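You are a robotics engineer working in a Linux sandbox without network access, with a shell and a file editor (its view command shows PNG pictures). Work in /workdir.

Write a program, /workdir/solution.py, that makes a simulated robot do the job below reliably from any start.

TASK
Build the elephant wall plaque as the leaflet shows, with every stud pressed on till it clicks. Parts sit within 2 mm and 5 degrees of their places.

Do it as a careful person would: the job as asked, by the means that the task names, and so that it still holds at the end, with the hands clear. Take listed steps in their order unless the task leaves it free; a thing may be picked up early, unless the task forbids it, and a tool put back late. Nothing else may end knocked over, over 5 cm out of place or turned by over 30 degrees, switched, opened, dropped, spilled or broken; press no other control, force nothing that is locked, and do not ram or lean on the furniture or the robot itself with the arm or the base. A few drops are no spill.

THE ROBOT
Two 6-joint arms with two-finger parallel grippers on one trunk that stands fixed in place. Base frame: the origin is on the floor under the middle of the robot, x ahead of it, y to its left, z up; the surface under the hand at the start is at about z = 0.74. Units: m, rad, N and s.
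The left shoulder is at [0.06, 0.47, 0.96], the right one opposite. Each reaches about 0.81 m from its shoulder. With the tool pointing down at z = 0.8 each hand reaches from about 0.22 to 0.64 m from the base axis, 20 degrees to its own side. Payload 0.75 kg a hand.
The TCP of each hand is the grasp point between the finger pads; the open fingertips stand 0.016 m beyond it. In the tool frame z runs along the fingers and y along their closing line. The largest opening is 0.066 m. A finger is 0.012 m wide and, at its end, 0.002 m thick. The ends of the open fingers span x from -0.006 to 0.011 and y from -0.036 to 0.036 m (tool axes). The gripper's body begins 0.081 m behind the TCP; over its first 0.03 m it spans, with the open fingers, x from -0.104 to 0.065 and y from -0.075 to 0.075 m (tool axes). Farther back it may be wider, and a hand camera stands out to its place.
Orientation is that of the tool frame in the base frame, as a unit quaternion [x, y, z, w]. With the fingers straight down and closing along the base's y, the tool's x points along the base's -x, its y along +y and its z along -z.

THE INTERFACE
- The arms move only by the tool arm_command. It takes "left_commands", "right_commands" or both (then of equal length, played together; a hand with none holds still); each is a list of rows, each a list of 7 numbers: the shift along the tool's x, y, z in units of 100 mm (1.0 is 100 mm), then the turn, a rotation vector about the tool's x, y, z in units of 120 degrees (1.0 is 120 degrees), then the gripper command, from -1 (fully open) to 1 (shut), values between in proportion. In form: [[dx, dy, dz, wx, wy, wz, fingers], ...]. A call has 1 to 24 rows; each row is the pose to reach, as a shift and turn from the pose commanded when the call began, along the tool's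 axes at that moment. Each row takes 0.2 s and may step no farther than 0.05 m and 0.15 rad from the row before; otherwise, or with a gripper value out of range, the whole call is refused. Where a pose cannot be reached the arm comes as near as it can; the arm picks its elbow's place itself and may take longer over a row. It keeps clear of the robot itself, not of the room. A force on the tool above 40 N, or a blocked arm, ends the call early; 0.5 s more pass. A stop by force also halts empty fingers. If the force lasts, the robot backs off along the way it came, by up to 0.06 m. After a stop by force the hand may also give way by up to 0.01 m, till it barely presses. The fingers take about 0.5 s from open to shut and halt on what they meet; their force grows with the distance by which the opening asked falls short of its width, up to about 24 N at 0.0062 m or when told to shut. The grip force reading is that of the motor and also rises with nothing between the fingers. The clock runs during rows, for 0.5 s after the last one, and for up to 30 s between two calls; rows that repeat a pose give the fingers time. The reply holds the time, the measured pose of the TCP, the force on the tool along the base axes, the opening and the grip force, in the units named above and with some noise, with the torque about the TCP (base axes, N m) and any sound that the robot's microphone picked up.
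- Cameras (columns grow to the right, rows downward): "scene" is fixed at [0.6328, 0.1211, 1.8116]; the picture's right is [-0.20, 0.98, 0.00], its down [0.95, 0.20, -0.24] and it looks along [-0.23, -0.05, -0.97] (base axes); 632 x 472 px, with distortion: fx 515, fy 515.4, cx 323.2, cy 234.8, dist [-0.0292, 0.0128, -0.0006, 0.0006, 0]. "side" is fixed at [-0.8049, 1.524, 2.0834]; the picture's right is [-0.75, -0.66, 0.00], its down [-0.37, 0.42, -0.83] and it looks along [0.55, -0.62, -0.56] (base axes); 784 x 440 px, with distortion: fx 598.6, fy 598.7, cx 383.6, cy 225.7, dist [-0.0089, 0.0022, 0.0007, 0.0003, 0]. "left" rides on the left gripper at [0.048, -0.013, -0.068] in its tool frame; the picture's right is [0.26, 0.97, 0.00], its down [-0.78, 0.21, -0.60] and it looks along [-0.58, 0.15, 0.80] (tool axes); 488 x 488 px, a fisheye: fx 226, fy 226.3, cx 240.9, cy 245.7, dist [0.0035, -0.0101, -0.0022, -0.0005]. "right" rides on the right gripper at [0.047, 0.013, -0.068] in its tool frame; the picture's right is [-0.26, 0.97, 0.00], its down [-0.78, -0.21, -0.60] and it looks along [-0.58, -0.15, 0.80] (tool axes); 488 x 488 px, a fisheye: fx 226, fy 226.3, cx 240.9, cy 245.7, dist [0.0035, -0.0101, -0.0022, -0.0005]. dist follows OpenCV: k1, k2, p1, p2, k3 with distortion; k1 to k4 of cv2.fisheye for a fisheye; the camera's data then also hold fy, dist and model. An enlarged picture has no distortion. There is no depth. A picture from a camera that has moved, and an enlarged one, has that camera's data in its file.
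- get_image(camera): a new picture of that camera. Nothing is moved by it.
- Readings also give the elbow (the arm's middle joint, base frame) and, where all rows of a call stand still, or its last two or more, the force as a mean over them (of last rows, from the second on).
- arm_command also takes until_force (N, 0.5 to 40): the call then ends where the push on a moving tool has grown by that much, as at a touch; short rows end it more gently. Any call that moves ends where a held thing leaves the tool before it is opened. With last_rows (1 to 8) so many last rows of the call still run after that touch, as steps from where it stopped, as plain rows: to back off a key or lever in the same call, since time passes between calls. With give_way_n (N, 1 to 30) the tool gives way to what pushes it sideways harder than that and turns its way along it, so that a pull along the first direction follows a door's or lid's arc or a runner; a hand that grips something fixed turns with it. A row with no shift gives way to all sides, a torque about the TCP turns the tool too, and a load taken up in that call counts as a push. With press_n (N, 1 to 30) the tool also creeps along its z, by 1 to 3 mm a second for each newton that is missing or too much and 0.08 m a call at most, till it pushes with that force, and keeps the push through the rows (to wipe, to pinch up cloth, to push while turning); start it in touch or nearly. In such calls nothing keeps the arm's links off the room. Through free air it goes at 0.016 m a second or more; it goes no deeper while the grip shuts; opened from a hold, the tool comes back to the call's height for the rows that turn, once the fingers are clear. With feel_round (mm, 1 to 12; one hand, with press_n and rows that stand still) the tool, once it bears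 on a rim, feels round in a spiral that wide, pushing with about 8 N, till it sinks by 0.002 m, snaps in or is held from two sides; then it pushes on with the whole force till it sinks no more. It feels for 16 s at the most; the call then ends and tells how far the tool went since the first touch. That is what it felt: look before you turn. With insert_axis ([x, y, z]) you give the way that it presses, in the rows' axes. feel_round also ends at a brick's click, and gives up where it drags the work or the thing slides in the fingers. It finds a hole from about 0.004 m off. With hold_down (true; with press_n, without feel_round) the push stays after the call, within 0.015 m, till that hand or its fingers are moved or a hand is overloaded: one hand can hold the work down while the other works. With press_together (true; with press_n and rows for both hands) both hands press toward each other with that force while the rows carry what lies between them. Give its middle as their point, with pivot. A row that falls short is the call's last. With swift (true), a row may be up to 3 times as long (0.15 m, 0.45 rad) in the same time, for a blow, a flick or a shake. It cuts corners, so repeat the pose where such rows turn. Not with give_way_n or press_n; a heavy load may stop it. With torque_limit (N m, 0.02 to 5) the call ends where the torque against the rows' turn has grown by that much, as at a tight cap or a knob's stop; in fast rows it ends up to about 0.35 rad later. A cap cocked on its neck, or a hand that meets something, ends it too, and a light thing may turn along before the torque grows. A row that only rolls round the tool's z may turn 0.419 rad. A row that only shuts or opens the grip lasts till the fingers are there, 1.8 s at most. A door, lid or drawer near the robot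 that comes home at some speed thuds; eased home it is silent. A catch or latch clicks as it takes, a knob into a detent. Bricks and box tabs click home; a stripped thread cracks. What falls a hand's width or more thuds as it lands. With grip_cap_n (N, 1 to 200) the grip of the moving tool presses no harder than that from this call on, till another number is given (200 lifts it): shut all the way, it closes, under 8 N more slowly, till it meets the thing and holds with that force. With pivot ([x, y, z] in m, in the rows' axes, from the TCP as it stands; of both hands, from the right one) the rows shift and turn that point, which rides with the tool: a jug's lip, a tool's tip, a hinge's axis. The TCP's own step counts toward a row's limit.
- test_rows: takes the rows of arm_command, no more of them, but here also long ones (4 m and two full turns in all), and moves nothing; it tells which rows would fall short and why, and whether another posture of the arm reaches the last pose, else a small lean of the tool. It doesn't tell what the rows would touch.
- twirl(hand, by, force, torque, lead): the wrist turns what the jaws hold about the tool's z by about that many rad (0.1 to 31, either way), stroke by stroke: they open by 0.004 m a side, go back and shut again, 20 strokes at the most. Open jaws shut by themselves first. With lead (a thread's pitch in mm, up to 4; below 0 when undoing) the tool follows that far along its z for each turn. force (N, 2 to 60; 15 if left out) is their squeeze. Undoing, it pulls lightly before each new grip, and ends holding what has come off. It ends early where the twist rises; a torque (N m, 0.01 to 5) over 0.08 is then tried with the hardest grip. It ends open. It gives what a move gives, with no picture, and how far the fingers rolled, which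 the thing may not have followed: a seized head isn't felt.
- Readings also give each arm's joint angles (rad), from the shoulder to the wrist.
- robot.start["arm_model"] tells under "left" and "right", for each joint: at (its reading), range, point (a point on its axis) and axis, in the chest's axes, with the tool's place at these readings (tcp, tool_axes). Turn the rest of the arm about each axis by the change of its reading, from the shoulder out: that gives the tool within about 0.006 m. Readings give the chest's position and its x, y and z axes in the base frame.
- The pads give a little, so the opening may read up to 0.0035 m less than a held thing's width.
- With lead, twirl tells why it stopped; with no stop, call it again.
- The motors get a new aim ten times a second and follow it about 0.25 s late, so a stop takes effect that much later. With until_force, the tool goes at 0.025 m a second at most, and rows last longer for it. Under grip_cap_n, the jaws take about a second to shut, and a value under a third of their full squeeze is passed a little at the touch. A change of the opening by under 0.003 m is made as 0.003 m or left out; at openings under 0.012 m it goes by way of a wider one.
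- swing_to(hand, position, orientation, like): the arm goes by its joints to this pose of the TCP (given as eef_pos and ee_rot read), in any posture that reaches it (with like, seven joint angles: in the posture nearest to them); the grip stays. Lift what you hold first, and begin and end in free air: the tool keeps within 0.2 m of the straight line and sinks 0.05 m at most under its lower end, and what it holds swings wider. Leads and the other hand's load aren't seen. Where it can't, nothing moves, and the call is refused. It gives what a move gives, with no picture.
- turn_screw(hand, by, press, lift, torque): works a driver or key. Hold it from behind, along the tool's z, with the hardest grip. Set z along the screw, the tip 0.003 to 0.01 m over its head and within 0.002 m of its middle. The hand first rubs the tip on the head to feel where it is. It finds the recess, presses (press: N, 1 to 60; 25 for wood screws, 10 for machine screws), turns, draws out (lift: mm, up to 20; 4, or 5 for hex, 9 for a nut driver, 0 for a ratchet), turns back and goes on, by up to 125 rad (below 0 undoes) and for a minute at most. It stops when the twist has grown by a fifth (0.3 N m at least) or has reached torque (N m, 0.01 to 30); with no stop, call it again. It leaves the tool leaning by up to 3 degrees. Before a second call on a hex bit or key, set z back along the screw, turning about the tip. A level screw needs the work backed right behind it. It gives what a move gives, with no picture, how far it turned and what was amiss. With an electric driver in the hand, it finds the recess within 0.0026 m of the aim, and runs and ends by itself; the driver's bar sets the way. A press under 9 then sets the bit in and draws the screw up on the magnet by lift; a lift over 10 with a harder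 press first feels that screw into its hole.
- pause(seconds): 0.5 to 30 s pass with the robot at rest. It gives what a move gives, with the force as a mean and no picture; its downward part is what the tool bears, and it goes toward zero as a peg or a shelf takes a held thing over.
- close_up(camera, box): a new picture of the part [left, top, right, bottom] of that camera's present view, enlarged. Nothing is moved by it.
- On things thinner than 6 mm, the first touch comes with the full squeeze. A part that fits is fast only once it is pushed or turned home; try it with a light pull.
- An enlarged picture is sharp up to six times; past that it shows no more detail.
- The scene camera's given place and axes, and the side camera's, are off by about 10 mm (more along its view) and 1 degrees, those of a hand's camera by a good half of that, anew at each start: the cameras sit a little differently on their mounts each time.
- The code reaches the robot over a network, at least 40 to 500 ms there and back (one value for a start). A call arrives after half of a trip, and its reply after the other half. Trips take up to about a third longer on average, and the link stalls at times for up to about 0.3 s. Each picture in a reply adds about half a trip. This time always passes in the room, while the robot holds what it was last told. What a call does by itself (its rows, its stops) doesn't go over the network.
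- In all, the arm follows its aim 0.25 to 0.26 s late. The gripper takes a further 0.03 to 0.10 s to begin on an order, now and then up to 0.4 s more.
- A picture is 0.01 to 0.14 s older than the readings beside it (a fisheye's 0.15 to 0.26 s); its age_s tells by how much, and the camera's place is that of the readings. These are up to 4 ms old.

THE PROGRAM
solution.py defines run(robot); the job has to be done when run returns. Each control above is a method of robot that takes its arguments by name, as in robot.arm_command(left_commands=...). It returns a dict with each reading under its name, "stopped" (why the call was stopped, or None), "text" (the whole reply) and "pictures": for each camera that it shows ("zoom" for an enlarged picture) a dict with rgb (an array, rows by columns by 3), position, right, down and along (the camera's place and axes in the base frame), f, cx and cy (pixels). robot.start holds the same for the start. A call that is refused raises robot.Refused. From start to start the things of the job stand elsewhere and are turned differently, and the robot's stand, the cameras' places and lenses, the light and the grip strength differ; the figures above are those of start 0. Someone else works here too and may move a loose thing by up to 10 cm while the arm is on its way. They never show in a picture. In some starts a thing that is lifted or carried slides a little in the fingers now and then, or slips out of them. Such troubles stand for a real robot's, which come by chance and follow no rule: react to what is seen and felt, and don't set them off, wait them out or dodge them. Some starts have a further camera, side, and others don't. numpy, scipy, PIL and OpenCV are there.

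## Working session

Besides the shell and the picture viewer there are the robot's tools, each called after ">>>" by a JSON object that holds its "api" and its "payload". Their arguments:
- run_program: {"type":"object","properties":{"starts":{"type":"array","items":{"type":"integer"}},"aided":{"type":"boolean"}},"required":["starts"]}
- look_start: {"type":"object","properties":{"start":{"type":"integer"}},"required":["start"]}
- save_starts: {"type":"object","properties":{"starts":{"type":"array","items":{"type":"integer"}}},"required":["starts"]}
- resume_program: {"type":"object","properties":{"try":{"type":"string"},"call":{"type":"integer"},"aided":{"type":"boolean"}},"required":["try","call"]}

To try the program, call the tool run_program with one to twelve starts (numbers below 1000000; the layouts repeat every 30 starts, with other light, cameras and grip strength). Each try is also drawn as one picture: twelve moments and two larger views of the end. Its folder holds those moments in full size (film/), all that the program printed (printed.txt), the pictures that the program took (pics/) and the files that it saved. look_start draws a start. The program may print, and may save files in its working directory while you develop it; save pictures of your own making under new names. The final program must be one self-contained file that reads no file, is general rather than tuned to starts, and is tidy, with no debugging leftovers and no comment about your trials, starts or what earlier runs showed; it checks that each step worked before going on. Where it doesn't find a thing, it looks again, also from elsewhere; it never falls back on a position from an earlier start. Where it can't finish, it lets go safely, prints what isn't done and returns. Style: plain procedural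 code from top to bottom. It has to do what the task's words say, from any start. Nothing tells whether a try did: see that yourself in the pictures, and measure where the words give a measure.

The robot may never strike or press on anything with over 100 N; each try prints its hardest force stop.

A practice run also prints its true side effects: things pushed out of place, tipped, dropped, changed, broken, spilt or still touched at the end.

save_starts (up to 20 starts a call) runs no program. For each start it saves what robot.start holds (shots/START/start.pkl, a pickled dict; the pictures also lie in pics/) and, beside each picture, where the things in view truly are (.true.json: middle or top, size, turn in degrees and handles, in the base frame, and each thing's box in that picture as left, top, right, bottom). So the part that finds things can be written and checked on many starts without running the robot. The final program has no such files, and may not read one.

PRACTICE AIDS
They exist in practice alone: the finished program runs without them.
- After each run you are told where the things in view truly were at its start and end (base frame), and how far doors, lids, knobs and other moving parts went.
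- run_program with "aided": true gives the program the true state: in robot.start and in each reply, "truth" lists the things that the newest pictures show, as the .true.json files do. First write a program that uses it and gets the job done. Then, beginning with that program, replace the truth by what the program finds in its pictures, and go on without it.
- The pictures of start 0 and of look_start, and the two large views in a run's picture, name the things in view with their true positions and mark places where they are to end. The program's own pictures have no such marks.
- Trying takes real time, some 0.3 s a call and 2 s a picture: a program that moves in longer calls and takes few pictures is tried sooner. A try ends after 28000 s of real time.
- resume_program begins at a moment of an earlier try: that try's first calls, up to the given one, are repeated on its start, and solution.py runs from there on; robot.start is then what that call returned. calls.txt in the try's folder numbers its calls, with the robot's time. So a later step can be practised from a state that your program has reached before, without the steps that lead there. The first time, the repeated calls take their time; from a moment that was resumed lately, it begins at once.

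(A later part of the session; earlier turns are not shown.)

```bash
cd /workdir; cat src/s7_work.py src/s9_run.py
```

```text
# ---------------------------------------------------------------- finding things again

def look_at(robot, point, arms, shun=None):
    """Brings one of these arms' cameras over a point, turned away from the pose shun.  Returns that arm."""
    poses, costs = [], []
    for yaw in np.radians(np.arange(0, 360, 30)):
        for lean in (-0.35, 0, 0.35):
            for slant in (0.25, 0.55):
                turn, ray = leaning((0, 0, 0), yaw, lean)[:3, :3], np.array([-np.sin(slant), 0, np.cos(slant)])
                poses.append(pose(turn, point - turn @ ([48, 0, -68] + 220 * ray)))
                costs.append(20 * (1 + (turn @ ray)[2]) + 2 * slant + (0 if shun is None else 4 * turn[:, 1] @ shun[:3, 1]))
    poses = np.array(poses)
    costs = np.array([costs + reach_costs(arm, poses, 0.3) for arm in arms])
    which, best = np.unravel_index(costs.argmin(), costs.shape)
    take_turn(robot, arms[which])
    travel(robot, arms[which], drawn_in(arms[which]["true"], poses[best]))
    return arms[which]


def forget(*things):
    WORK["loose"] = [other for other in WORK["loose"] if not any(other is thing for thing in things)]


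def look_round(robot, point):
    """Looks anew at the things round a point, and from a second side if any are missing."""
    forget(*[thing for thing in WORK["loose"] if norm(thing["T"][:2, 3] - point[:2]) < 60])
    point, shun = np.r_[point[:2], WORK["plaque"][2, 3]], None
    for _ in range(2):
        if any(lacking(kind) for kind in KIT):
            arm = look_at(robot, point, list(ARMS.values()), shun)
            grip(robot, arm, 66)
            search(robot, arm, [kind for kind in KIT if lacking(kind)], point, 190)
            shun = tool(arm)
    dbg("look round", point, " ".join("%s%.2f" % (t["kind"][:3], t["merit"]) for t in WORK["loose"]))  #D


def refind_plaque(robot, arm):
    """Measures the plaque from high above, wherever it has got to."""
    shun = None
    if arm["thing"] is None:
        grip(robot, arm, 66)
    for _ in range(3):
        look_at(robot, WORK["plaque"][:3, 3], [arm], shun)
        picture, shun = shoot(robot, arm), tool(arm)
        found = seek_plaque(picture, WORK["plaque"][2, 3])
        if found is not None:
            yaw = yaw_of(inv(WORK["plaque"]) @ found)
            WORK["plaque"] = WORK["plaque"] @ flat(*(inv(WORK["plaque"]) @ found)[:2, 3], 0, np.arctan(np.tan(yaw)))
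        if watch_plaque(picture):
            return
    raise RuntimeError("the plaque isn't to be seen")


def choose(robot, kind):
    """The loose thing of this kind to take next.  If none is known, the table is searched."""
    for x, strips in ((420, (200, 340, 480)), (560, (120, 270, 420)), (300, (0, 170, 340)), (480, (0, 270, 560))):
        for arm in ARMS.values():
            if not any(thing["kind"] == kind for thing in WORK["loose"]):
                grip(robot, arm, 66)
                survey(robot, arm, strips, x)
    things = [thing for thing in WORK["loose"] if thing["kind"] == kind]
    if not things:
        raise RuntimeError(f"no {kind} is to be seen")
    return max(things, key=lambda thing: thing["merit"] + on_plaque(thing))


def on_plaque(thing):
    return (np.abs(carry(inv(WORK["plaque"]), thing["T"][:3, 3])[:2]) < KIT["plaque"]["line"].max(0)).all()


# ---------------------------------------------------------------- handling

LYING = (6, 6, 2, 0.01, 0.01, 0.15)         # how far a thing may be from where it was seen before
HELD = (4, 4, 2, 0.08, 0.08, 0.12)          # how far it may have shifted in the fingers
PLACED = (1.5, 1.5, 6, 0.06, 0.06, 0.04)    # how far it may be from its seat on the pins


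def room_for(T, width, thing):
    """How much wider than a thing the fingers may open with the tool at T."""
    return 2 * np.clip(elbow_room(T[None], np.array([width]), obstacles(thing))[0] - 1.5, 2, 9)


def mind_rim(picture, thing, index):
    """Makes the grasps dearer where a tray's rim is in the fingers' way.  Returns the room that one of them has."""
    poses, widths, _ = grasps(thing["kind"])
    room = elbow_room(thing["T"] @ poses, widths, rim_near(picture, thing))
    if room[index] < 4 and not SHUNNED:
        SHUNNED.update({(thing["kind"], hand): np.maximum(7 - room, 0) ** 2 / 4 for hand in ARMS})
        raise RuntimeError(f"a tray's rim is in the way beside the {thing['kind']}")
    return room[index]


def find_again(robot, arm, picture, thing):
    """Measures a loose thing from close by."""
    seen = measure(robot, arm, picture, thing["kind"], thing["T"], LYING)
    if seen is None:
        forget(thing)
        WORK["doubt"] = thing["T"][:3, 3]
        raise RuntimeError(f"the {thing['kind']} isn't where it was")
    thing["T"] = seen


def pick_up(robot, arm, thing, index):
    """Takes a loose thing by one of its grasps and lifts it."""
    kind, (poses, widths, _) = thing["kind"], grasps(thing["kind"])
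    grasp, width = poses[index], widths[index]
    take_turn(robot, arm)
    arm["opening"] = min(66, width + room_for(thing["T"] @ grasp, width, thing))
    travel(robot, arm, raised(thing["T"] @ grasp, 38))
    for height in (16, 0):
        picture = shoot(robot, arm)
        find_again(robot, arm, picture, thing)
        if height:
            if not on_plaque(thing):
                arm["opening"] = min(arm["opening"], width + 2 * max(4, mind_rim(picture, thing, index) - 1.5))
            move(robot, arm, raised(thing["T"] @ grasp, height))
    alike = norm(poses[:, :2, 3] - grasp[:2, 3], axis=1) / 8 + 3 * (1 - np.abs(poses[:, :2, 1] @ grasp[:2, 1])) < 1
    SHUNNED[kind, arm["hand"]] = SHUNNED.get((kind, arm["hand"]), 0) + 2 * alike
    WORK["doubt"] = thing["T"][:3, 3]
    left = sink(robot, arm, thing["T"] @ grasp, TIP, [9], 1.5)
    if left > 3:
        raise RuntimeError(f"the fingers don't get down beside the {kind}")
    grip(robot, arm, 0)
    dbg("picked", kind, "left %.1f" % left, "width %.1f/%.1f" % (arm["width"], width))  #D
    if not -4.5 < arm["width"] - width < 3:
        grip(robot, arm, width + 10)
        raise RuntimeError(f"the fingers have missed the {kind}")
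    arm["load"], arm["thing"] = inv(tool(arm)) @ thing["T"], thing
    WORK["doubt"] = None
    move(robot, arm, raised(tool(arm), 30))
    watch_load(robot, arm, shoot(robot, arm))


def pull_out(robot, thing):
    """Pulls a part away from the robot's stand with a fingertip in its middle hole, and a little back for room."""
    holes, corner = KIT[thing["kind"]]["holes"], TIP + [-4, 0, 0]
    hole, hook = lifted(holes[norm(holes, axis=1).argmin()]), leaning((-1, 0, 0), 0, LEANS[0]) @ flat(*-corner)
    arm = ARMS["left" if thing["T"][1, 3] > 0 else "right"]
    take_turn(robot, arm)
    arm["opening"] = 66
    travel(robot, arm, raised(flat(*carry(thing["T"], hole)) @ hook, 35))
    find_again(robot, arm, shoot(robot, arm), thing)
    goal, arm["opening"] = flat(*carry(thing["T"], hole)) @ hook, 0
    WORK["doubt"] = thing["T"][:3, 3]
    move(robot, arm, raised(goal, 12))
    sink(robot, arm, raised(goal, -4), corner, [5], 1, 6.5)
    drag(robot, arm, np.clip(282 - thing["T"][0, 3], 30, 60))
    drag(robot, arm, -12)
    ease(robot, arm)
    move(robot, arm, raised(tool(arm), 45))
    forget(*[other for other in WORK["loose"] if norm(other["T"][:2, 3] - thing["T"][:2, 3]) < 150])
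    WORK["doubt"] = None
    look_round(robot, thing["T"][:3, 3] + [80, 0, 0])


def watch_load(robot, arm, picture):
    """Measures how the held thing sits in the fingers."""
    kind = arm["thing"]["kind"]
    seen = measure(robot, arm, picture, kind, tool(arm) @ arm["load"], HELD) if arm["width"] > 6 else None
    if seen is None:
        raise RuntimeError(f"the {kind} has slipped")
    arm["load"] = inv(tool(arm)) @ seen


def easiest(arm, places):
    """Of several places on the plaque for the held thing, the easiest one for the hand."""
    poses = WORK["plaque"] @ np.array(places) @ inv(arm["load"])
    costs = reach_costs(arm, poses, 1)
    near = np.argsort(costs)[:60]
    room = np.array([elbow_room(poses[[k]], np.array([arm["width"]]), obstacles(arm["thing"]))[0] for k in near])
    roll = np.array([posture(arm["true"], poses[k])[5] for k in near])
    costs = costs[near] + (np.maximum(10 - room, 0) / 3) ** 2 + 0.1 * roll ** 2
    return places[near[costs.argmin()]], costs.min()


def line_up(robot, arm, place, spread):
    """Looks at the plaque and at the held thing.  Returns the tool's pose that puts the thing at its place."""
    picture = shoot(robot, arm)
    if not watch_plaque(picture, spread) and spread > 2:
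        here = tool(arm)
        refind_plaque(robot, arm)
        travel(robot, arm, here)
        picture = shoot(robot, arm)
    watch_load(robot, arm, picture)
    return WORK["plaque"] @ place @ inv(arm["load"])


def let_go(robot, arm, height=32):
    """Opens the fingers a little and lifts them clear."""
    thing = arm["thing"]
    ease(robot, arm)
    thing["T"] = tool(arm) @ arm["load"]
    grip(robot, arm, arm["width"] + 1 + min(9, room_for(tool(arm), arm["width"] + 1, thing)))
    arm["load"] = arm["thing"] = None
    move(robot, arm, raised(tool(arm), height))


def lay_down(robot, arm, places):
    """Lays the held thing on the plaque, to be taken up anew, or else back where it was taken."""
    thing = arm["thing"]
    places = [place for place in places if all(norm(place[:2, 3] - spot) > 25 for spot in WORK["tried"])]
    place, cost = easiest(arm, places) if places else (None, np.inf)
    if not np.isfinite(cost):
        place = inv(WORK["plaque"]) @ thing["T"]
    WORK["tried"].append(place[:2, 3])
    travel(robot, arm, raised(WORK["plaque"] @ place @ inv(arm["load"]), 45))
    picture = shoot(robot, arm)
    watch_plaque(picture, 2)
    seen = measure(robot, arm, picture, thing["kind"], tool(arm) @ arm["load"], HELD)
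    if seen is not None:
        arm["load"] = inv(tool(arm)) @ seen
    goal = WORK["plaque"] @ place @ inv(arm["load"])
    move(robot, arm, raised(goal, 14))
    if sink(robot, arm, goal, arm["load"][:3, 3], [1], 2.5) > 5 and len(WORK["tried"]) < 4:
        raise RuntimeError(f"the {thing['kind']} can't be laid down there")
    WORK["tried"].clear()
    let_go(robot, arm)
    thing["T"] = flat(*thing["T"][:2, 3], (WORK["plaque"] @ place)[2, 3], yaw_of(thing["T"]))


def hole_heights(kind, T, place):
    """How far each hole of a thing at T is above its seat, and how far off its pin."""
    holes = lifted(KIT[kind]["holes"], -KIT[kind]["thick"])
    misses = carry(inv(WORK["plaque"]) @ T, holes) - carry(place, holes)
    return misses[:, 2], norm(misses[:, :2], axis=1)


def put_on(robot, arm, place, pins):
    """Lowers the held thing over its pins, as far as it slides."""
    kind = arm["thing"]["kind"]
    model, foot = KIT[kind], place[2, 3] - KIT[kind]["thick"]
    enough, seat, skid = (1.5, 0, np.inf) if "marks" in model else (2, 1.2, 1.4)
    gates = np.array([PINS[pin][2] - foot for pin in pins])
    lead = lifted(np.average(model["holes"], 0, gates ** 4), -model["thick"])
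    travel(robot, arm, raised(WORK["plaque"] @ place @ inv(arm["load"]), max(gates.max() + 14, 55 - foot)))
    goal, height = line_up(robot, arm, place, 4), gates.max() + 7
    for offset in ((0, 0), (0, 0), (0, 0), (0.7, 0), (-0.4, 0.6), (-0.4, -0.6)):
        if not np.isfinite(reach_costs(arm, goal[None], 1, 0)[0]):
            raise RuntimeError(f"the {kind} sits too badly in the fingers")
        for _ in range(3):
            rising = tool(arm)[2, 3] < goal[2, 3] + height + 4
            move(robot, arm, *[raised(goal, height + 6)] * int(rising), raised(goal, height))
            goal = line_up(robot, arm, place, 1)
            turn = gap(tool(arm), goal)[3:]
            dbg("lined up", deg(inv(WORK["plaque"] @ place) @ tool(arm) @ arm["load"]))  #D
            if norm(turn[:2]) < 0.025 + 0.02 * ("radius" in model) and abs(turn[2]) * np.ptp(model["holes"], axis=0).max() < 0.8:
                break
        descent = flat(*offset, seat) @ goal, carry(arm["load"], lead), list(gates - seat), 0.6, 8, skid
        left = sink(robot, arm, *descent)
        if np.abs(left + seat - gates + 0.9).min() < 1.3:
            wriggle(robot, arm, descent[1])
            left = sink(robot, arm, *descent)
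        if left < enough and hole_heights(kind, tool(arm) @ arm["load"], place)[1].max() < skid + 0.6:
            return
        ease(robot, arm)
        goal = line_up(robot, arm, place, 1.5)
        heights, misses = hole_heights(kind, tool(arm) @ arm["load"], place)
        dbg("STUCK", heights, deg(inv(WORK["plaque"] @ place) @ tool(arm) @ arm["load"]))  #D
        if (heights.max() < enough + 1 or (heights < gates - 3).all()) and misses.max() < skid:
            return
        height = gates.max() + 6 if "radius" in model else min(heights.max(), gates.max()) + 6
    raise RuntimeError(f"the {kind} doesn't go on its pins")


def push_on(robot, arm, thing, near, force, depth):
    """Pushes a thing down with a corner of the shut fingertips, as near to a point of its top as there is room."""
    model = KIT[thing["kind"]]
    if "marks" in model:
        spots = np.mgrid[-90:90:4, -40:40:4].reshape(2, -1).T
        spots = spots[[cv2.pointPolygonTest(model["edge"].astype(np.float32), spot.tolist(), True) > 4.5 for spot in spots]]
    else:
        spots = near[None] / max(1, norm(near) / (model["radius"] - 3))
    spots = carry(thing["T"], lifted(spots[np.argsort(norm(spots - near, axis=1))[:30]]))
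    poses, corners, costs = [], [], []
    for yaw in np.radians(np.arange(0, 360, 20)):
        for lean in LEANS[LEANS != 0]:
            turn, corner = leaning((0, 0, 0), yaw, lean)[:3, :3], TIP + [6.5 if lean > 0 else -4, 0, 0]
            poses += [pose(turn, spot - turn @ corner) for spot in spots]
            corners += [corner] * len(spots)
            costs += list(0.2 * np.arange(len(spots)) + (lean / 0.3) ** 2 - turn[:, 1] @ tool(arm)[:3, 1])
    poses = np.array(poses)
    costs = costs + reach_costs(arm, poses, 0.6) + 3 * np.maximum(3 - elbow_room(poses, np.zeros(len(poses)), obstacles(thing)), 0)
    goal, corner = poses[costs.argmin()], corners[costs.argmin()]
    dbg("push on %.1f lean %.0f" % (costs.min(), np.degrees(np.arcsin(goal[2, 0]))))  #D
    arm["opening"] = 0
    move(robot, arm, raised(goal, 36), raised(goal, 10))
    sink(robot, arm, raised(goal, -1.5), corner, [2.5], 1, 4.5)
    press(robot, arm, corner, force, depth)
    move(robot, arm, raised(tool(arm), 35), rest=0)
    grip(robot, arm, 50)


def make_sure(robot, arm, thing, place, pins, clicks):
    """Looks whether a thing is on its pins, and pushes a part down to its seat and a stud till it clicks."""
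    kind = thing["kind"]
    is_stud = "radius" in KIT[kind]
    gates = np.array([PINS[pin][2] for pin in pins]) - place[2, 3] + KIT[kind]["thick"]
    for attempt in range(5):
        if is_stud and WORK["clicks"] > clicks:
            return
        picture = shoot(robot, arm)
        watch_plaque(picture, 2)
        seen = measure(robot, arm, picture, kind, WORK["plaque"] @ place, PLACED)
        seen = measure(robot, arm, picture, kind, thing["T"], PLACED) if seen is None else seen
        if seen is None:
            break
        thing["T"] = seen
        heights, misses = hole_heights(kind, seen, place)
        dbg("CHECK", kind, heights, misses)  #D
        if misses.max() > 2 + 0.1 * heights.max() or (heights > gates - 1).any():
            break
        if (attempt > 0 and heights.max() < 0.65) if is_stud else heights.max() < 1.3:
            return
        near = np.average(KIT[kind]["holes"], 0, np.maximum(heights, 0.1) ** 2)
        if is_stud:
            near = carry(inv(seen) @ WORK["plaque"], place[:3, 3] + [0, 0, heights[0]])[:2]
        push_on(robot, arm, thing, near, 29 if is_stud else 14, heights.max() + 5)
    if is_stud and WORK["clicks"] > clicks:
        return
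    WORK["doubt"] = thing["T"][:3, 3] if seen is None else None
    raise RuntimeError(f"the {kind} doesn't sit at its place")


def advance(robot, kind, place, pins):
    """Takes a thing one leg of its way.  Says whether it now sits at its place."""
    thing = choose(robot, kind)
    cost, arm, index, end = plan(thing, place)
    dbg("PLAN", kind, arm["hand"], "%.1f" % cost, np.degrees(LEANS[index % len(LEANS)]), "final" if end is place else deg(end), "at", grasps(kind)[0][index][:2, 3].round(), "%.0f" % np.degrees(yaw_of(grasps(kind)[0][index])))  #D
    if cost > 8 and thing["T"][0, 3] < 265 and "marks" in KIT[kind] and not on_plaque(thing):
        pull_out(robot, thing)
        return False
    if not np.isfinite(cost):
        WORK["doubt"] = thing["T"][:3, 3]
        raise RuntimeError(f"no hand can bring the {kind} to its place")
    pick_up(robot, arm, thing, index)
    SHUNNED.clear()
    if end is not place:
        lay_down(robot, arm, turns_of(kind, end))
        return False
    place, clicks = easiest(arm, turns_of(kind, place))[0], WORK["clicks"]
    put_on(robot, arm, place, pins)
    let_go(robot, arm)
    make_sure(robot, arm, thing, place, pins, clicks)
    forget(thing)
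    WORK["fitted"].append((kind, place))
    return True


def clear_up(robot):
    """After a trouble: empties the hands, lifts them, and looks again where things may have changed."""
    for arm in ARMS.values():
        ease(robot, arm)
        if flipped(arm):
            park(robot, arm)
        if arm["thing"] is not None and arm["width"] > 6:
            lay_down(robot, arm, resting_places(arm["thing"]["kind"], obstacles(arm["thing"])))
        elif arm["thing"] is not None:
            WORK["doubt"] = (tool(arm) @ arm["load"])[:3, 3]
            forget(arm["thing"])
            arm["load"] = arm["thing"] = None
        low = WORK["plaque"][2, 3] + 62 - carry(tool(arm), TIP)[2]
        if low > 5:
            move(robot, arm, raised(tool(arm), low))
    point, WORK["doubt"] = WORK["doubt"], None
    if point is not None:
        look_round(robot, point)


def draw_nearer(robot):
    """Slides the plaque a little toward the robot, by one of its middle pins.  Says whether it could."""
    pin, (poses, widths, own) = flat(*PINS["front back"]), grasps("pin")
    costs = np.array([own + reach_costs(arm, WORK["plaque"] @ pin @ poses, 1) for arm in ARMS.values()])
    which, index = np.unravel_index(costs.argmin(), costs.shape)
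    arm, grasp = list(ARMS.values())[which], pin @ poses[index]
    take_turn(robot, arm)
    arm["opening"] = 24
    travel(robot, arm, raised(WORK["plaque"] @ grasp, 45))
    if not watch_plaque(shoot(robot, arm)):
        refind_plaque(robot, arm)
        return False
    move(robot, arm, raised(WORK["plaque"] @ grasp, 22))
    down = sink(robot, arm, WORK["plaque"] @ grasp, TIP, [15], 1.5) < 4
    if down:
        grip(robot, arm, 0)
        start = tool(arm)
        drag(robot, arm, -38)
        ease(robot, arm)
        WORK["plaque"] = flat(*gap(start, tool(arm))[:2]) @ WORK["plaque"]
        grip(robot, arm, 24)
    move(robot, arm, raised(tool(arm), 45))
    refind_plaque(robot, arm)
    return down


# ---------------------------------------------------------------- the job

def get_ready(robot):
    """Finds the plaque, learns the arms' errors on it and finds the things in the trays."""
    WORK["plaque"] = find_plaque(robot)
    for arm in ARMS.values():
        calibrate(robot, arm)
        survey(robot, arm, (200, 340, 480))
    for _ in range(3):
        if WORK["plaque"][0, 3] < 455 or draw_nearer(robot):
            break


def build(robot):
    """Works through the leaflet.  Stops at a step that fails in all its tries."""
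    for kind, layers, pins in STEPS[len(WORK["fitted"]):]:
        snapshot()  #D
        troubled = False
        for _ in range(14):
            try:
                if troubled:
                    clear_up(robot)
                    troubled = False
                if advance(robot, kind, place_of(kind, layers, pins), pins):
                    break
            except (RuntimeError, robot.Refused) as trouble:
                print(f"Trying again: {trouble}.")
                dbg("TROUBLE", trouble)  #D
                troubled = True
        else:
            return


def run(robot):
    set_up(robot)
    try:
        get_ready(robot)
        build(robot)
    except (RuntimeError, robot.Refused) as trouble:
        print(f"Giving up: {trouble}.")
    try:
        clear_up(robot)
        for arm in ARMS.values():
            park(robot, arm)
    except (RuntimeError, robot.Refused) as trouble:
        print(f"The hands couldn't be drawn back: {trouble}.")
    missing = [kind for kind, _, _ in STEPS[len(WORK["fitted"]):]]
    print("Not fitted: " + ", ".join(missing) + "." if missing else "The plaque is built.")
```

```bash
cd /workdir; cat src/s5_look.py src/s6_plan.py
```

```text
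# ---------------------------------------------------------------- looking

FAR_MARKS = [(4, 8), (3, 8), (2, 8), (1.4, 8)]
NEAR_MARKS = [(1.4, 8), (1, 8), (0.6, 6), (0.6, 4)]
CLOSE_MARKS = [(2, 6), (1, 6), (1, 4)]
OUTLINE = [(3, 10), (2, 6), (1.4, 4)]
RINGS = [(5, 6), (3, 6), (2, 4), (1.5, 3)]
ASKEW = np.array([6, 6, 6, 0.25, 0.25, 0.15])       # how far off a thing may be after a mishap


def shoot(robot, arm):
    """A picture from a hand's camera, with the joint angles and the camera's true pose."""
    picture = robot.get_image(camera=arm["hand"])["pictures"][arm["hand"]]
    picture["q"] = arm["q"] = solve(arm["told"], read_camera(picture) @ inv(arm["mount"]), arm["q"])
    picture["pose"] = tool(arm) @ arm["camera"]
    return picture


def zoom(robot, arm, points):
    """An enlarged picture of these points from a hand's camera."""
    pixels = project(arm["lens"], carry(inv(tool(arm) @ arm["camera"]), points))
    middle = np.clip((pixels.min(0) + pixels.max(0)) / 2, 60, 428)
    half = np.clip(np.ptp(pixels, axis=0).max() / 2 + 10, 42, min(120, middle.min(), 487 - middle.max()))
    picture = robot.close_up(camera=arm["hand"], box=np.r_[middle - half, middle + half].astype(int).tolist())
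    picture = picture["pictures"]["zoom"]
    told = forward(arm["told"], arm["q"])[0] @ arm["mount"]
    picture["pose"] = tool(arm) @ arm["camera"] @ inv(told) @ read_camera(picture)
    return picture


def overhead(picture, centre, radius, step):
    """A square of level ground round centre: its points, their pixels and which of them the picture shows."""
    span = np.arange(-radius, radius + step, step)
    points = lifted(np.stack(np.meshgrid(span, span), -1)) + centre
    pixels = project(picture, carry(inv(picture["pose"]), points))
    return points, pixels, within(picture, pixels)


def summits(scores, least, count):
    """The rows and columns of the highest local maxima."""
    found = np.argwhere((scores >= cv2.dilate(scores, np.ones((13, 13)))) & (scores > least))
    return [tuple(at) for at in sorted(found, key=lambda at: -scores[tuple(at)])[:count]]


def seek_plaque(picture, height):
    """The plaque's pose as told by a teal flower and the red border, or None."""
    points, pixels, shown = overhead(picture, (420, 0, height), 500, 2.0)
    teal, red = (sample(likeness(picture, colour), pixels) * shown for colour in (TEAL, RED))
    teal, red = cv2.blur(teal, (13, 13)), cv2.blur(red, (9, 9)) - cv2.blur(red, (21, 21))
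    border, fits = lifted(np.vstack([KIT["plaque"]["dots"][0], (-118, -74)])), []
    for at in summits(teal, 0.08, 6):
        poses = [flat(*points[at], yaw) @ flat(-118, -74) for yaw in np.radians(np.arange(0, 360, 1.5))]
        spots = np.array([carry(T, border) - points[0, 0] for T in poses])[..., :2] / 2
        scores = np.clip(sample(red, spots[:, :-1]), 0, 0.05).mean(1) + 0.1 * sample(teal, spots[:, -1:])[:, 0]
        for k, _ in summits(scores[:, None], 0, 3):
            prior = (poses[k], (20, 20, 20, 0.05, 0.05, 0.1))
            fits.append(refine(KIT["plaque"], picture, poses[k], FAR_MARKS + NEAR_MARKS[1:], prior))
    best = max(fits, key=lambda fit: fit["count"], default=None)
    dbg("seek plaque", sorted(f["count"] for f in fits)[::-1][:6])  #D
    return flat(*best["T"][:3, 3], yaw_of(best["T"])) if best and best["count"] > 400 else None


def find_plaque(robot):
    """Looks for the plaque with the hands parked, and then from several places above the table."""
    for arm in ARMS.values():
        park(robot, arm)
    height = 753 if WORK["plaque"] is None else WORK["plaque"][2, 3]
    for hand, place, yaw in (("left", (380, 180, 960), -1.4), ("right", (360, -60, 960), 1.4), ("left", (340, 60, 980), 0),
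                             ("left", (400, 320, 960), -1.4), ("right", (380, -240, 960), 1.4)):
        take_turn(robot, ARMS[hand])
        move(robot, ARMS[hand], raised(tool(ARMS[hand]), max(0, 900 - tool(ARMS[hand])[2, 3])), leaning(place, yaw))
        found = seek_plaque(shoot(robot, ARMS[hand]), height)
        if found is not None:
            return found
    raise RuntimeError("the plaque isn't to be seen")


def fit_arm(arm, views, tips):
    """Fits the joints' offsets, the camera's mount and the stand's place to views of the plaque and fingertips."""
    def corrected(x):
        stand = WORK["plaque"] @ twist(x[12:]) @ inv(WORK["plaque"])
        told = arm["told"]
        return dict(told, at=told["at"] - x[:6], points=carry(stand, told["points"]), tool=stand @ told["tool"],
                    axes=told["axes"] @ stand[:3, :3].T), arm["mount"] @ twist(x[6:12])

    def misses(x):
        chain, camera = corrected(x)
        found = [weight @ untwist(inv(forward(chain, q)[0] @ camera @ T) @ WORK["plaque"]) for q, T, weight in views]
        if tips is not None:
            found.append((carry(camera, tips) - TIP)[1:] / 0.1)
        return np.concatenate(found + [x / spread])

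    spread = np.r_[[0.05] * 6, [6] * 3, [0.012] * 3, 20, 20, 12, 0.008, 0.008, 0.08]
    result = least_squares(misses, np.zeros(18), x_scale=spread, loss="soft_l1")
    arm["true"], arm["camera"] = corrected(result.x)
    arm["x"] = result.x  #D
    return np.abs(result.fun[:6 * len(views)]).reshape(-1, 6).max(1)


def view_plaque(arm, picture):
    """A view for fit_arm: the joint angles, the plaque in the camera's frame and the weight of that."""
    picture["pose"] = forward(arm["true"], picture["q"])[0] @ arm["camera"]
    fit = refine(KIT["plaque"], picture, WORK["plaque"], FAR_MARKS + NEAR_MARKS[1:])
    weight = inv(np.linalg.cholesky(4 * fit["cov"] + np.diag(np.repeat([0.3, 0.001], 3) ** 2)))
    return fit["count"], (picture["q"], inv(picture["pose"]) @ fit["T"], weight)


def view_tips(arm, pictures):
    """Where the point between the open fingertips lies in the camera's frame."""
    sites = np.array([[x, side * (arm["width"] / 2 + 0.14), 0] for side in (1, -1) for x in np.linspace(-2, 5, 12)])
    model = {"colour": BLACK, "rims": sites[None], "outward": -np.sign(sites) * [0, 1, 0]}
    T, found = pose(DOWN @ np.diag([-1, -1, 1]), TIP), []
    for picture in pictures:
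        fit = refine(model, dict(picture, pose=arm["camera"]), T, OUTLINE, (T, (0.01, 3, 3, 1e-4, 1e-4, 1e-4)), match_outline)
        if fit["share"] > 0.8:
            found.append(carry(inv(arm["camera"]), fit["T"][:3, 3]))
    return np.median(found, axis=0) if len(found) > 2 else None


def calibrate(robot, arm):
    """Looks at the plaque from a round of poses and learns where the hand truly is."""
    take_turn(robot, arm)
    for attempt in range(3):
        middle, side = WORK["plaque"][:3, 3], np.sign(arm["told"]["points"][1, 1])
        bearing = np.arctan2(*(middle - arm["told"]["points"][1])[1::-1])
        pictures, views = [], []
        for out, across, height, roll, lean in ((-70, 0, 190, 0, 0), (-20, 70, 120, -70, 0), (0, 30, 110, -155, -20),
                                                (-90, 20, 130, -20, 10), (-20, -30, 100, 10, 20), (-20, -70, 110, 70, 0),
                                                (20, -10, 120, 150, -25), (0, 0, 95, 30, -10)):
            place = middle + carry(flat(yaw=bearing), (out, side * across, height))
            goal = drawn_in(arm["true"], leaning(place, bearing + side * np.radians(roll), np.radians(lean)), 570)
            travel(robot, arm, flat(x=min(0, middle[0] + 10 - goal[0, 3])) @ goal)
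            pictures.append(shoot(robot, arm))
            count, view = view_plaque(arm, pictures[-1])
            if count > 250:
                views.append(view)
                fit_arm(arm, views, None)
        seen = [view_plaque(arm, picture) for picture in pictures]
        WORK["plaque"] = WORK["plaque"] @ flat(yaw=np.pi)
        turned = [view_plaque(arm, picture) for picture in pictures]
        dbg("flip", sum(count for count, _ in seen), sum(count for count, _ in turned))  #D
        if sum(count for count, _ in turned) > sum(count for count, _ in seen):
            seen = turned
        else:
            WORK["plaque"] = WORK["plaque"] @ flat(yaw=np.pi)
        views = [view for count, view in seen if count > 250]
        if len(views) > 3:
            views = [view for view, miss in zip(views, fit_arm(arm, views, None)) if miss < 3]
        if len(views) >= 6 - attempt:
            fit_arm(arm, views, view_tips(arm, pictures))
            dbg("calibrate", arm["hand"], len(views), np.degrees(arm["x"][:6]).round(1), arm["x"][6:9].round(1), arm["x"][12:15].round(1))  #D
            return
        WORK["plaque"] = find_plaque(robot)
        take_turn(robot, arm)
    raise RuntimeError(f"the {arm['hand']} hand's camera can't make out the plaque")


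def watch_plaque(picture, spread=4.0):
    """Measures the plaque anew, within about spread of where it was.  Says whether enough of it is seen."""
    old = WORK["plaque"]
    prior = (old, np.array([1, 1, 0.4, 0.001, 0.001, 0.008]) * spread)
    fit = most(refine(KIT["plaque"], picture, old, stages, prior) for stages in (NEAR_MARKS[2:], FAR_MARKS + NEAR_MARKS[1:]))
    dbg("plaque", fit["count"], "%.2f" % fit["share"], deg(inv(old) @ fit["T"]), "sd", np.sqrt(np.diag(fit["cov"]))[:3])  #D
    picture["fit"] = ("plaque", fit)  #D
    if fit["count"] > 120:
        WORK["plaque"] = fit["T"]
    return fit["count"] > 120


def stencil(model, yaw, step):
    """Weights that sum a thing's own ground and take off a band round it, and its inlay if it has one."""
    half = int(norm(model["edge"], axis=1).max() / step) + 7
    inside = np.zeros((2 * half + 1, 2 * half + 1), np.uint8)
    corners = carry(flat(yaw=yaw), lifted(model["edge"]))[:, :2] / step + half
    cv2.fillPoly(inside, [np.round(16 * corners).astype(np.int32)], 1, shift=4)
    band = cv2.dilate(inside, np.ones((3, 3)), iterations=5) - cv2.dilate(inside, np.ones((3, 3)), iterations=2)
    if not model.get("inlay"):
        return inside / inside.sum() - band / band.sum()
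    disc = cv2.circle(np.zeros_like(inside), (half, half), int(model["inlay"] / step), 1, -1)
    return (inside - disc) / (inside - disc).sum() - 0.6 * band / band.sum() - 0.4 * disc / disc.sum()


def rested(picture, kind, point):
    """Slides a point along the line of sight to where a thing's top would be if it lay on the plaque or a part."""
    eye = picture["pose"][:3, 3]
    for ground in fitted()[::-1] + [{"kind": "plaque", "T": WORK["plaque"]}]:
        top = eye + (point - eye) * (ground["T"][2, 3] + KIT[kind]["thick"] - eye[2]) / (point[2] - eye[2])
        if "marks" in KIT[ground["kind"]] and covers(ground, top):
            return top
    return point


def hints(picture, kind, centre, radius):
    """Places within radius of centre that look like this kind of thing: a score and the likeliest poses."""
    model = KIT[kind]
    points, pixels, shown = overhead(picture, (*centre[:2], WORK["plaque"][2, 3] + 1), radius + 50, 1.5)
    like = sample(likeness(picture, model["colour"]), pixels) * shown
    yaws = np.radians(np.arange(0, 360, 10)) if "marks" in model else [0]
    scores = np.array([cv2.filter2D(like, -1, stencil(model, yaw, 1.5)) for yaw in yaws])
    best = scores.max(0) * (norm(points[..., :2] - centre[:2], axis=-1) < radius)
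    return [(best[at], [flat(*rested(picture, kind, points[at]), yaws[k]) for k in np.argsort(-scores[:, at[0], at[1]])[:4]])
            for at in summits(best, 0.25 if "marks" in model else 0.12, 8 if "marks" in model else 14)]


def seek(picture, kinds, centre, radius):
    """The things of these kinds that a picture shows lying flat within radius of centre."""
    found = []
    for kind in kinds:
        for score, poses in hints(picture, kind, centre, radius):
            fit = most(refine(KIT[kind], picture, T, OUTLINE, (T, (8, 8, 4, 0.005, 0.005, 0.2)), match_outline) for T in poses)
            share = fit["count"] / len(KIT[kind]["outward"])
            if share > 0.65 and abs(fit["T"][2, 3] - poses[0][2, 3]) < 16:
                found.append({"kind": kind, "T": fit["T"], "merit": share * np.sqrt(score)})
    return found


def rim_near(picture, thing):
    """Points round a thing where grey borders on the table's wood: a tray's rim."""
    points, pixels, shown = overhead(picture, thing["T"][:3, 3], norm(KIT[thing["kind"]]["edge"], axis=1).max() + 40, 1.5)
    rgb = sample(blurred(picture, 0.5), pixels)
    bright = shown & (rgb.max(-1) > 0.55 * np.percentile(rgb.max(-1), 70))
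    wood = (bright & (sample(likeness(picture, WOOD), pixels) > 0.55)).astype(np.uint8)
    for other in WORK["loose"]:
        cv2.fillPoly(wood, [((outline_of(other) - points[0, 0])[:, :2] / 1.5).astype(np.int32)], 0)
    grey = (np.ptp(rgb, axis=-1) < 0.2 * rgb.max(-1)).astype(np.uint8)
    wood, grey = (cv2.morphologyEx(mask, cv2.MORPH_OPEN, np.ones((8, 8))) for mask in (wood, grey))
    return points[bright & (grey & cv2.dilate(wood, np.ones((7, 7))) > 0)][::2]


def outline_of(thing):
    return carry(thing["T"], lifted(KIT[thing["kind"]]["edge"]))


def covers(thing, point, margin=0):
    return cv2.pointPolygonTest(outline_of(thing)[:, :2].astype(np.float32), tuple(map(float, point[:2])), True) > -margin


def fitted():
    return [{"kind": kind, "T": WORK["plaque"] @ place, "merit": 9} for kind, place in WORK["fitted"]]


def bears(thing, top):
    """Whether this is a fitted part on which something with its top at that point could lie."""
    return thing["merit"] == 9 and "marks" in KIT[thing["kind"]] and top[2] > thing["T"][2, 3] + 6


def distinct(things):
    """Of things that would overlap, keeps the likeliest.  A part counts for more than a stud, a black stud least."""
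    kept, rank = fitted(), {"black stud": 0.5, "yellow stud": 1, "mirror stud": 1}
    for thing in sorted(things, key=lambda thing: -thing["merit"] * rank.get(thing["kind"], 1.5)):
        inner = 0.7 * outline_of(thing)[::4] + 0.3 * thing["T"][:3, 3]
        others = [other for other in kept if not bears(other, thing["T"][:3, 3])]
        if not any(np.mean([covers(other, point) for point in inner]) > 0.3 for other in others):
            kept.append(thing)
    return kept[len(WORK["fitted"]):]


def search(robot, arm, kinds, centre, radius):
    """Adds what the hand sees of these kinds to the loose things.  Studs are too small to tell unless enlarged."""
    picture = shoot(robot, arm)
    studs = [kind for kind in kinds if "radius" in KIT[kind]]
    WORK["loose"] = distinct(WORK["loose"] + seek(picture, [kind for kind in kinds if kind not in studs], centre, radius))
    specks = sorted((hint for kind in studs for hint in hints(picture, kind, centre, radius)), key=lambda hint: -hint[0])
    specks = [poses[0][:3, 3] for score, poses in specks]
    specks.sort(key=lambda p: p[2] > WORK["plaque"][2, 3] + 15)
    for _ in range(6):
        specks = [p for p in specks if not any(covers(thing, p, 6) and not bears(thing, p) for thing in WORK["loose"] + fitted())]
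        if not specks or not any(lacking(kind) for kind in studs):
            break
        near = np.array([p for p in specks if norm(p - specks[0]) < 100])
        middle = near[0] + np.clip((near.min(0) + near.max(0)) / 2 - near[0], -40, 40)
        closer = zoom(robot, arm, middle + lifted(circle((0, 0), 70)))
        WORK["loose"] = distinct(WORK["loose"] + seek(closer, studs, middle, 80))
        specks = [p for p in specks if norm((p - middle)[:2]) > 60]


def lacking(kind):
    """Whether fewer things of this kind are known than the job needs."""
    known = [thing["kind"] for thing in WORK["loose"] + fitted()]
    return known.count(kind) < [step[0] for step in STEPS].count(kind)


def survey(robot, arm, strips, x=420):
    """Looks over strips of the table on an arm's side of the plaque for the things that aren't known."""
    side = np.sign(arm["told"]["points"][1, 1])
    for strip in strips:
        kinds = [kind for kind in KIT if lacking(kind)]
        if kinds:
            take_turn(robot, arm)
            place = (x, WORK["plaque"][1, 3] + side * strip, WORK["plaque"][2, 3] + 190)
            travel(robot, arm, drawn_in(arm["true"], leaning(place, -side * 1.5)))
            search(robot, arm, kinds, tool(arm)[:3, 3], 380)
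            dbg("survey", arm["hand"], strip, " ".join("%s%.2f" % (t["kind"][:3], t["merit"]) for t in WORK["loose"]))  #D


def fit_closely(model, zooms, T, spread, rough):
    """Fits a thing's marks or rings.  A poor fit is tried from other starts, and at last with the thing askew."""
    matcher, stages = (match, CLOSE_MARKS) if "marks" in model else (match_rings, RINGS)
    turns = np.array([1, 1, 1, 1, 1, 1 if "marks" in model else 1e-3])
    starts = [(rough, stages)]
    if "marks" in model:
        starts += [(T, stages[1:]), (T, [(4, 8), (3, 6)] + stages)]
    fit = most(refine(model, zooms, *start, (T, turns * spread), matcher) for start in starts)
    for spot in np.vstack([circle((0, 0), radius, 6 * radius) for radius in ([2] if "marks" in model else [1, 2, 3, 4])]):
        if fit["share"] < 0.78:
            fit = most([fit, refine(model, zooms, T @ flat(*spot), stages, (T, turns * spread), matcher)])
    askew, prior, foot = fit, (T, turns * ASKEW), flat(z=-model["thick"])
    for scatter in np.random.default_rng(0).normal(size=(16 if "marks" in model else 100, 6)):
        if askew["share"] < 0.7 or (askew is not fit and askew["share"] < 0.8):
            start = T @ foot @ twist(scatter * prior[1] * np.repeat([0.3, 1], 3)) @ inv(foot)
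            if "marks" in model:
                start = refine(model, zooms, start, [(8, 10), (5, 8), (3, 6)], prior, match_outline)["T"]
            askew = most([askew, refine(model, zooms, start, [(8, 12), (6, 8), (3, 8)][:2 + ("marks" in model)] + stages, prior, matcher)])
    return askew if askew["count"] > 1.25 * fit["count"] and askew["share"] > 0.62 else fit


def measure(robot, arm, picture, kind, T, spread):
    """Fits a thing near the pose T in a picture and then in enlargements.  Returns its pose, or None."""
    model = KIT[kind]
    prior = (T, np.r_[spread[:5], 1e-4] if "radius" in model else spread)
    fit = refine(model, picture, T, OUTLINE, prior, match_outline)
    rims = carry(fit["T"] if fit["share"] > 0.4 else T, model["rims"].reshape(-1, 3))
    pixels = project(picture, carry(inv(picture["pose"]), rims))
    aside = norm(pixels - 243, axis=1)
    rims, pixels = (points[aside < max(165, aside.min() + 50)] for points in (rims, pixels))
    along = pixels[:, np.ptp(pixels, axis=0).argmax()]
    halves = along > (along.min() + along.max()) / 2
    zooms = [zoom(robot, arm, points) for points in ([rims[halves], rims[~halves]] if np.ptp(along) > 200 else [rims])]
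    fit = most(refine(model, zooms, start, [(6, 8), (3, 6), (2, 4)], prior, match_outline) for start in (T, fit["T"]))
    dbg("measure", kind, "outline", fit["count"], "%.2f" % fit["share"], deg(inv(T) @ fit["T"]))  #D
    zooms[-1]["asked"] = (kind, T, spread, fit["T"], len(zooms))  #D
    fit = fit_closely(model, zooms, T, np.array(spread), fit["T"])
    DBG[-1] += " lines %d %.2f %s" % (fit["count"], fit["share"], deg(inv(T) @ fit["T"]))  #D
    for z in zooms: z["fit"] = (kind, dict(fit, good=fit.get("good", []) if len(zooms) == 1 else []))  #D
    sure = fit["share"] > (0.35 if "marks" in model else 0.55) and fit["count"] > 0.25 * len(model["sites"])
    return fit["T"] if sure else None


# ---------------------------------------------------------------- choosing a hand and a grip

LEANS = np.radians([-25, -17, -9, 0, 9, 17, 24, 30])
BULK = lifted(box(-104, -45, 65, 45), -81)      # the corners of the gripper's body, in the tool frame
HULL = np.array([(x, side * y, z) for x, y, z in ((-3, 42, 8), (-90, 8, -113), (28, 28, -91)) for side in (1, -1)])
STAND = np.array([200, 880])                    # the robot keeps the hull ahead of this x or above this z


def pinches(model):
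    """Pairs of opposite sides to close on: the middle, the closing line's angle, the width and how unsure the hold is."""
    if "radius" in model:
        return [(np.zeros(2), angle, 2 * model["radius"], 0) for angle in np.radians(np.arange(0, 360, 15))]
    (edge, outward), found = walk(model["edge"], 1.0), {}
    outward = np.roll(outward, 1, 0) + outward + np.roll(outward, -1, 0)
    outward /= norm(outward, axis=1)[:, None]
    spans = edge[None] - edge[:, None]
    widths = norm(spans, axis=-1) + 1e-9
    square = np.minimum((spans * outward[None]).sum(-1), -(spans * outward[:, None]).sum(-1)) / widths
    for i, j in np.argwhere((square > 0.975) & (widths > 12) & (widths < 60)):
        middle, angle, half = (edge[i] + edge[j]) / 2, np.arctan2(*spans[i, j][::-1]), widths[i, j] / 2
        along, across = carry(inv(flat(*middle, 0, angle)), lifted(edge))[:, :2].T
        if np.abs(along[(np.abs(across) < 8) & (np.abs(along) < half + 10)]).max() < half + 1:
            touching = [((np.abs(along - side) < 0.7) & (np.abs(across) < 5)).sum() for side in (half, -half)]
            unsure = sum(3 / min(count, 8) for count in touching) - 0.75 + 60 * (1 - square[i, j])
            key = (round(angle / 0.3), *np.round(middle / 8))
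            if key not in found or unsure < found[key][3]:
                found[key] = (middle, angle, 2 * half, unsure)
    return list(found.values())


def grasps(kind):
    """The tool's poses in a thing's frame, with their widths and costs.

    The fingertips stay above its foot, and near its holes, where a rubbing pin can't tip it."""
    model = KIT[kind]
    if "grasps" not in model:
        found = []
        for middle, angle, width, unsure in pinches(model):
            lever = (middle - model["holes"].mean(0)) @ [np.sin(angle), -np.cos(angle)]
            for lean in LEANS:
                T = leaning((0, 0, 0), angle - np.pi / 2, lean)
                tip = np.r_[middle + 2.5 * T[:2, 2], 2.3 + 6.5 * abs(np.sin(lean)) - model["thick"]]
                cost = (lean / (0.27 if lean > 0 else 0.5)) ** 2 + (lever / 14) ** 2 + unsure + max(0, width - 54) / 4
                found.append((pose(T[:3, :3], tip - T[:3, :3] @ TIP), width, cost))
        model["grasps"] = [np.array(column) for column in zip(*found)]
    return model["grasps"]


def obstacles(but):
    """Points on the upper edges of all that stands on the table, except one thing."""
    pins = [lifted(circle((x, y), 3, 6), z) for x, y, height in PINS.values() for z in np.arange(height, 0, -7)]
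    plaque = carry(WORK["plaque"], np.vstack(pins + [lifted(walk(KIT["plaque"]["line"], 5)[0])]))
    return np.vstack([plaque] + [outline_of(thing)[::2] for thing in WORK["loose"] + fitted() if thing is not but])


def elbow_room(poses, widths, points):
    """For each pose of the tool, how far a finger could move outward before the hand touched one of the points."""
    points, back = points[norm(points - poses[:, :3, 3].mean(0), axis=1) < 190], inv(poses).astype(np.float32)
    x, y, z = np.moveaxis(back[:, :3, :3] @ points.T.astype(np.float32) + back[:, :3, 3:], 1, 0)
    up, half = float(TIP[2]) - z, widths[:, None].astype(np.float32) / 2
    beside = (up > -0.8) & (x > -8.5 - 0.15 * up) & (x < 11 + 0.32 * up) & (np.abs(y) > half - 1)
    room = np.where(beside, np.abs(y) - half - 1.5 - 0.4 * up, 30)
    struck = ((z < -74) & (x > -110) & (x < 70) & (np.abs(y) < 80)) | ((z < -52) & (x > 15) & (x < 80) & (np.abs(y) < 50))
    return np.where(struck, -1, room).min(1, initial=30)


def reach_costs(arm, poses, weight, margin=1):
    """How hard each pose is for an arm: far out, near a joint's limit or the robot's stand, or past the work."""
    out = poses[:, :3, :3] @ WRIST + poses[:, :3, 3] - arm["true"]["points"][1]
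    length = np.maximum(norm(out, axis=1), norm(out + [0, 0, 55 * margin], axis=1))
    forearm, _, bend = wrist_bends(arm["true"], poses)
    x, y, _ = np.einsum("nji,nj->in", poses[:, :3, :3], forearm)
    roll = np.abs(np.arctan2(y, -x))
    shoulder = upper_arm(out) + arm["true"]["at"][1] - arm["told"]["at"][1]
    hull, bulk = (np.einsum("nij,mj->nmi", poses[:, :3, :3], points) + poses[:, None, :3, 3] for points in (HULL, BULK))
    q = posture(arm["true"], drawn_in(arm["true"], leaning(poses[:, :3, 3].mean(0))))
    told = carry(forward(arm["told"], q)[0] @ inv(forward(arm["true"], q)[0]), hull)
    clear = (np.minimum(hull, told)[..., ::2] - STAND).max(2).min(1)
    far = np.maximum(carry(WORK["plaque"], lifted(KIT["plaque"]["line"]))[:, 0].max() - 25, poses[:, 0, 3] + 10)
    past = (bulk[..., 0] - 0.3 * (bulk[..., 2] - WORK["plaque"][2, 3])).max(1) - far
    cost = (weight * (np.maximum(length - 490, 0) / 46) ** 2 + (np.maximum(past, 0) / 15) ** 2
            + (np.maximum(28 - clear, 0) / 6) ** 2 + np.maximum(roll - 2.5, 0) * 3)
    within_reach = ((length < STRETCH + 5 * (1 - margin)) & (roll < 2.98 - 0.18 * margin) & (bend > BEND + 0.1 * margin)
                    & (shoulder < arm["told"]["range"][1, 1] - 0.02 * margin) & (clear > -8))
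    return np.where(within_reach, cost, np.inf)


def grasp_costs(arm, kind, T, points, weight):
    """The cost of each grasp of a thing that lies at T."""
    poses, widths, _ = grasps(kind)
    costs = reach_costs(arm, T @ poses, weight)
    near = np.isfinite(costs)
    if near.any():
        room = elbow_room(T @ poses[near], widths[near], points)
        costs[near] += np.where(room > 2.5, (np.maximum(10 - room, 0) / 3) ** 2, np.inf)
    return costs


def resting_places(kind, points):
    """Poses on the plaque, or on its first layer of parts, where a thing can be laid down for another grip."""
    model, places = KIT[kind], []
    heights = np.full((400, 400), -9, np.float32)
    for shape, place in [(KIT["plaque"]["line"], flat())] + [(KIT[other]["edge"], at) for other, at in WORK["fitted"]]:
        cv2.fillPoly(heights, [np.round(carry(place, lifted(shape))[:, :2]).astype(np.int32) + 200], place[2, 3])
    for x, y, z in sorted(carry(inv(WORK["plaque"]), points).tolist(), key=lambda point: point[2]):
        if z > heights[tuple(np.clip([round(y) + 200, round(x) + 200], 0, 399))] + 2:
            cv2.circle(heights, (round(x) + 200, round(y) + 200), 1, z, -1)
    middle = model["edge"].mean(0)
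    ground = lifted(np.vstack([(model["edge"][::2] - middle) * share + middle for share in (1, 0.7, 0.35)]))
    for level in (0, THICK):
        free = cv2.distanceTransform((heights < level + 1).astype(np.uint8), cv2.DIST_L2, 3)
        firm = cv2.erode((heights > level - 1).astype(np.uint8), np.ones((5, 5)))
        for x in np.linspace(-132, 132, 19):
            for y in np.linspace(-88, 88, 13):
                for yaw in np.radians(np.arange(0, 360, 30) if "marks" in model else [0]):
                    place = flat(x, y, level + model["thick"], yaw)
                    spots = tuple(np.clip(carry(place, ground)[:, 1::-1].T + 200, 0, 399).astype(int))
                    borne = firm[spots] > 0
                    if (borne.mean() > (0.5 if "marks" in model else 0.97) and free[spots].min() > 7
                            and norm(ground[borne, :2].mean(0) - middle) < 4):
                        places.append(place)
    return places


def turns_of(kind, place):
    """The poses that are as good as this one: a stud may be turned any way."""
    return [place @ flat(yaw=yaw) for yaw in np.radians([0] if "marks" in KIT[kind] else np.arange(0, 360, 15))]


def cheapest_end(arm, kind, place, points, weight):
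    """For each grasp, the least cost of holding a thing at a place on the plaque."""
    costs = grasp_costs(arm, kind, WORK["plaque"] @ place, points, weight)
    if "radius" in KIT[kind]:
        costs = np.tile(costs.reshape(-1, len(LEANS)).min(0), len(costs) // len(LEANS))
    return costs


def plan(thing, place):
    """The best first leg of a thing's way: cost, arm, grasp, and the place on the plaque where that leg ends."""
    kind, points = thing["kind"], obstacles(thing)
    own = grasps(kind)[2]
    take = {hand: own + grasp_costs(arm, kind, thing["T"], points, 0.3) + SHUNNED.get((kind, hand), 0)
            for hand, arm in ARMS.items()}
    give = {hand: cheapest_end(arm, kind, place, points, 1) for hand, arm in ARMS.items()}
    options = [(take[hand] + give[hand], hand, place) for hand in ARMS]
    if min(costs.min() for costs, _, _ in options) > 5:
        rests = resting_places(kind, points)
        rests.sort(key=lambda rest: max(norm((WORK["plaque"] @ rest)[:3, 3] - arm["true"]["points"][1]) for arm in ARMS.values()))
        for rest in rests[:60] + rests[60::len(rests) // 40 + 1]:
            there = {hand: cheapest_end(arm, kind, rest, points, 0.3) for hand, arm in ARMS.items()}
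            second = min((own + there[hand] + give[hand]).min() for hand in ARMS)
            options += [(take[hand] + there[hand] + second + 3, hand, rest) for hand in ARMS]
    costs, hand, end = min(options, key=lambda option: option[0].min())
    return costs.min(), ARMS[hand], costs.argmin(), end
```

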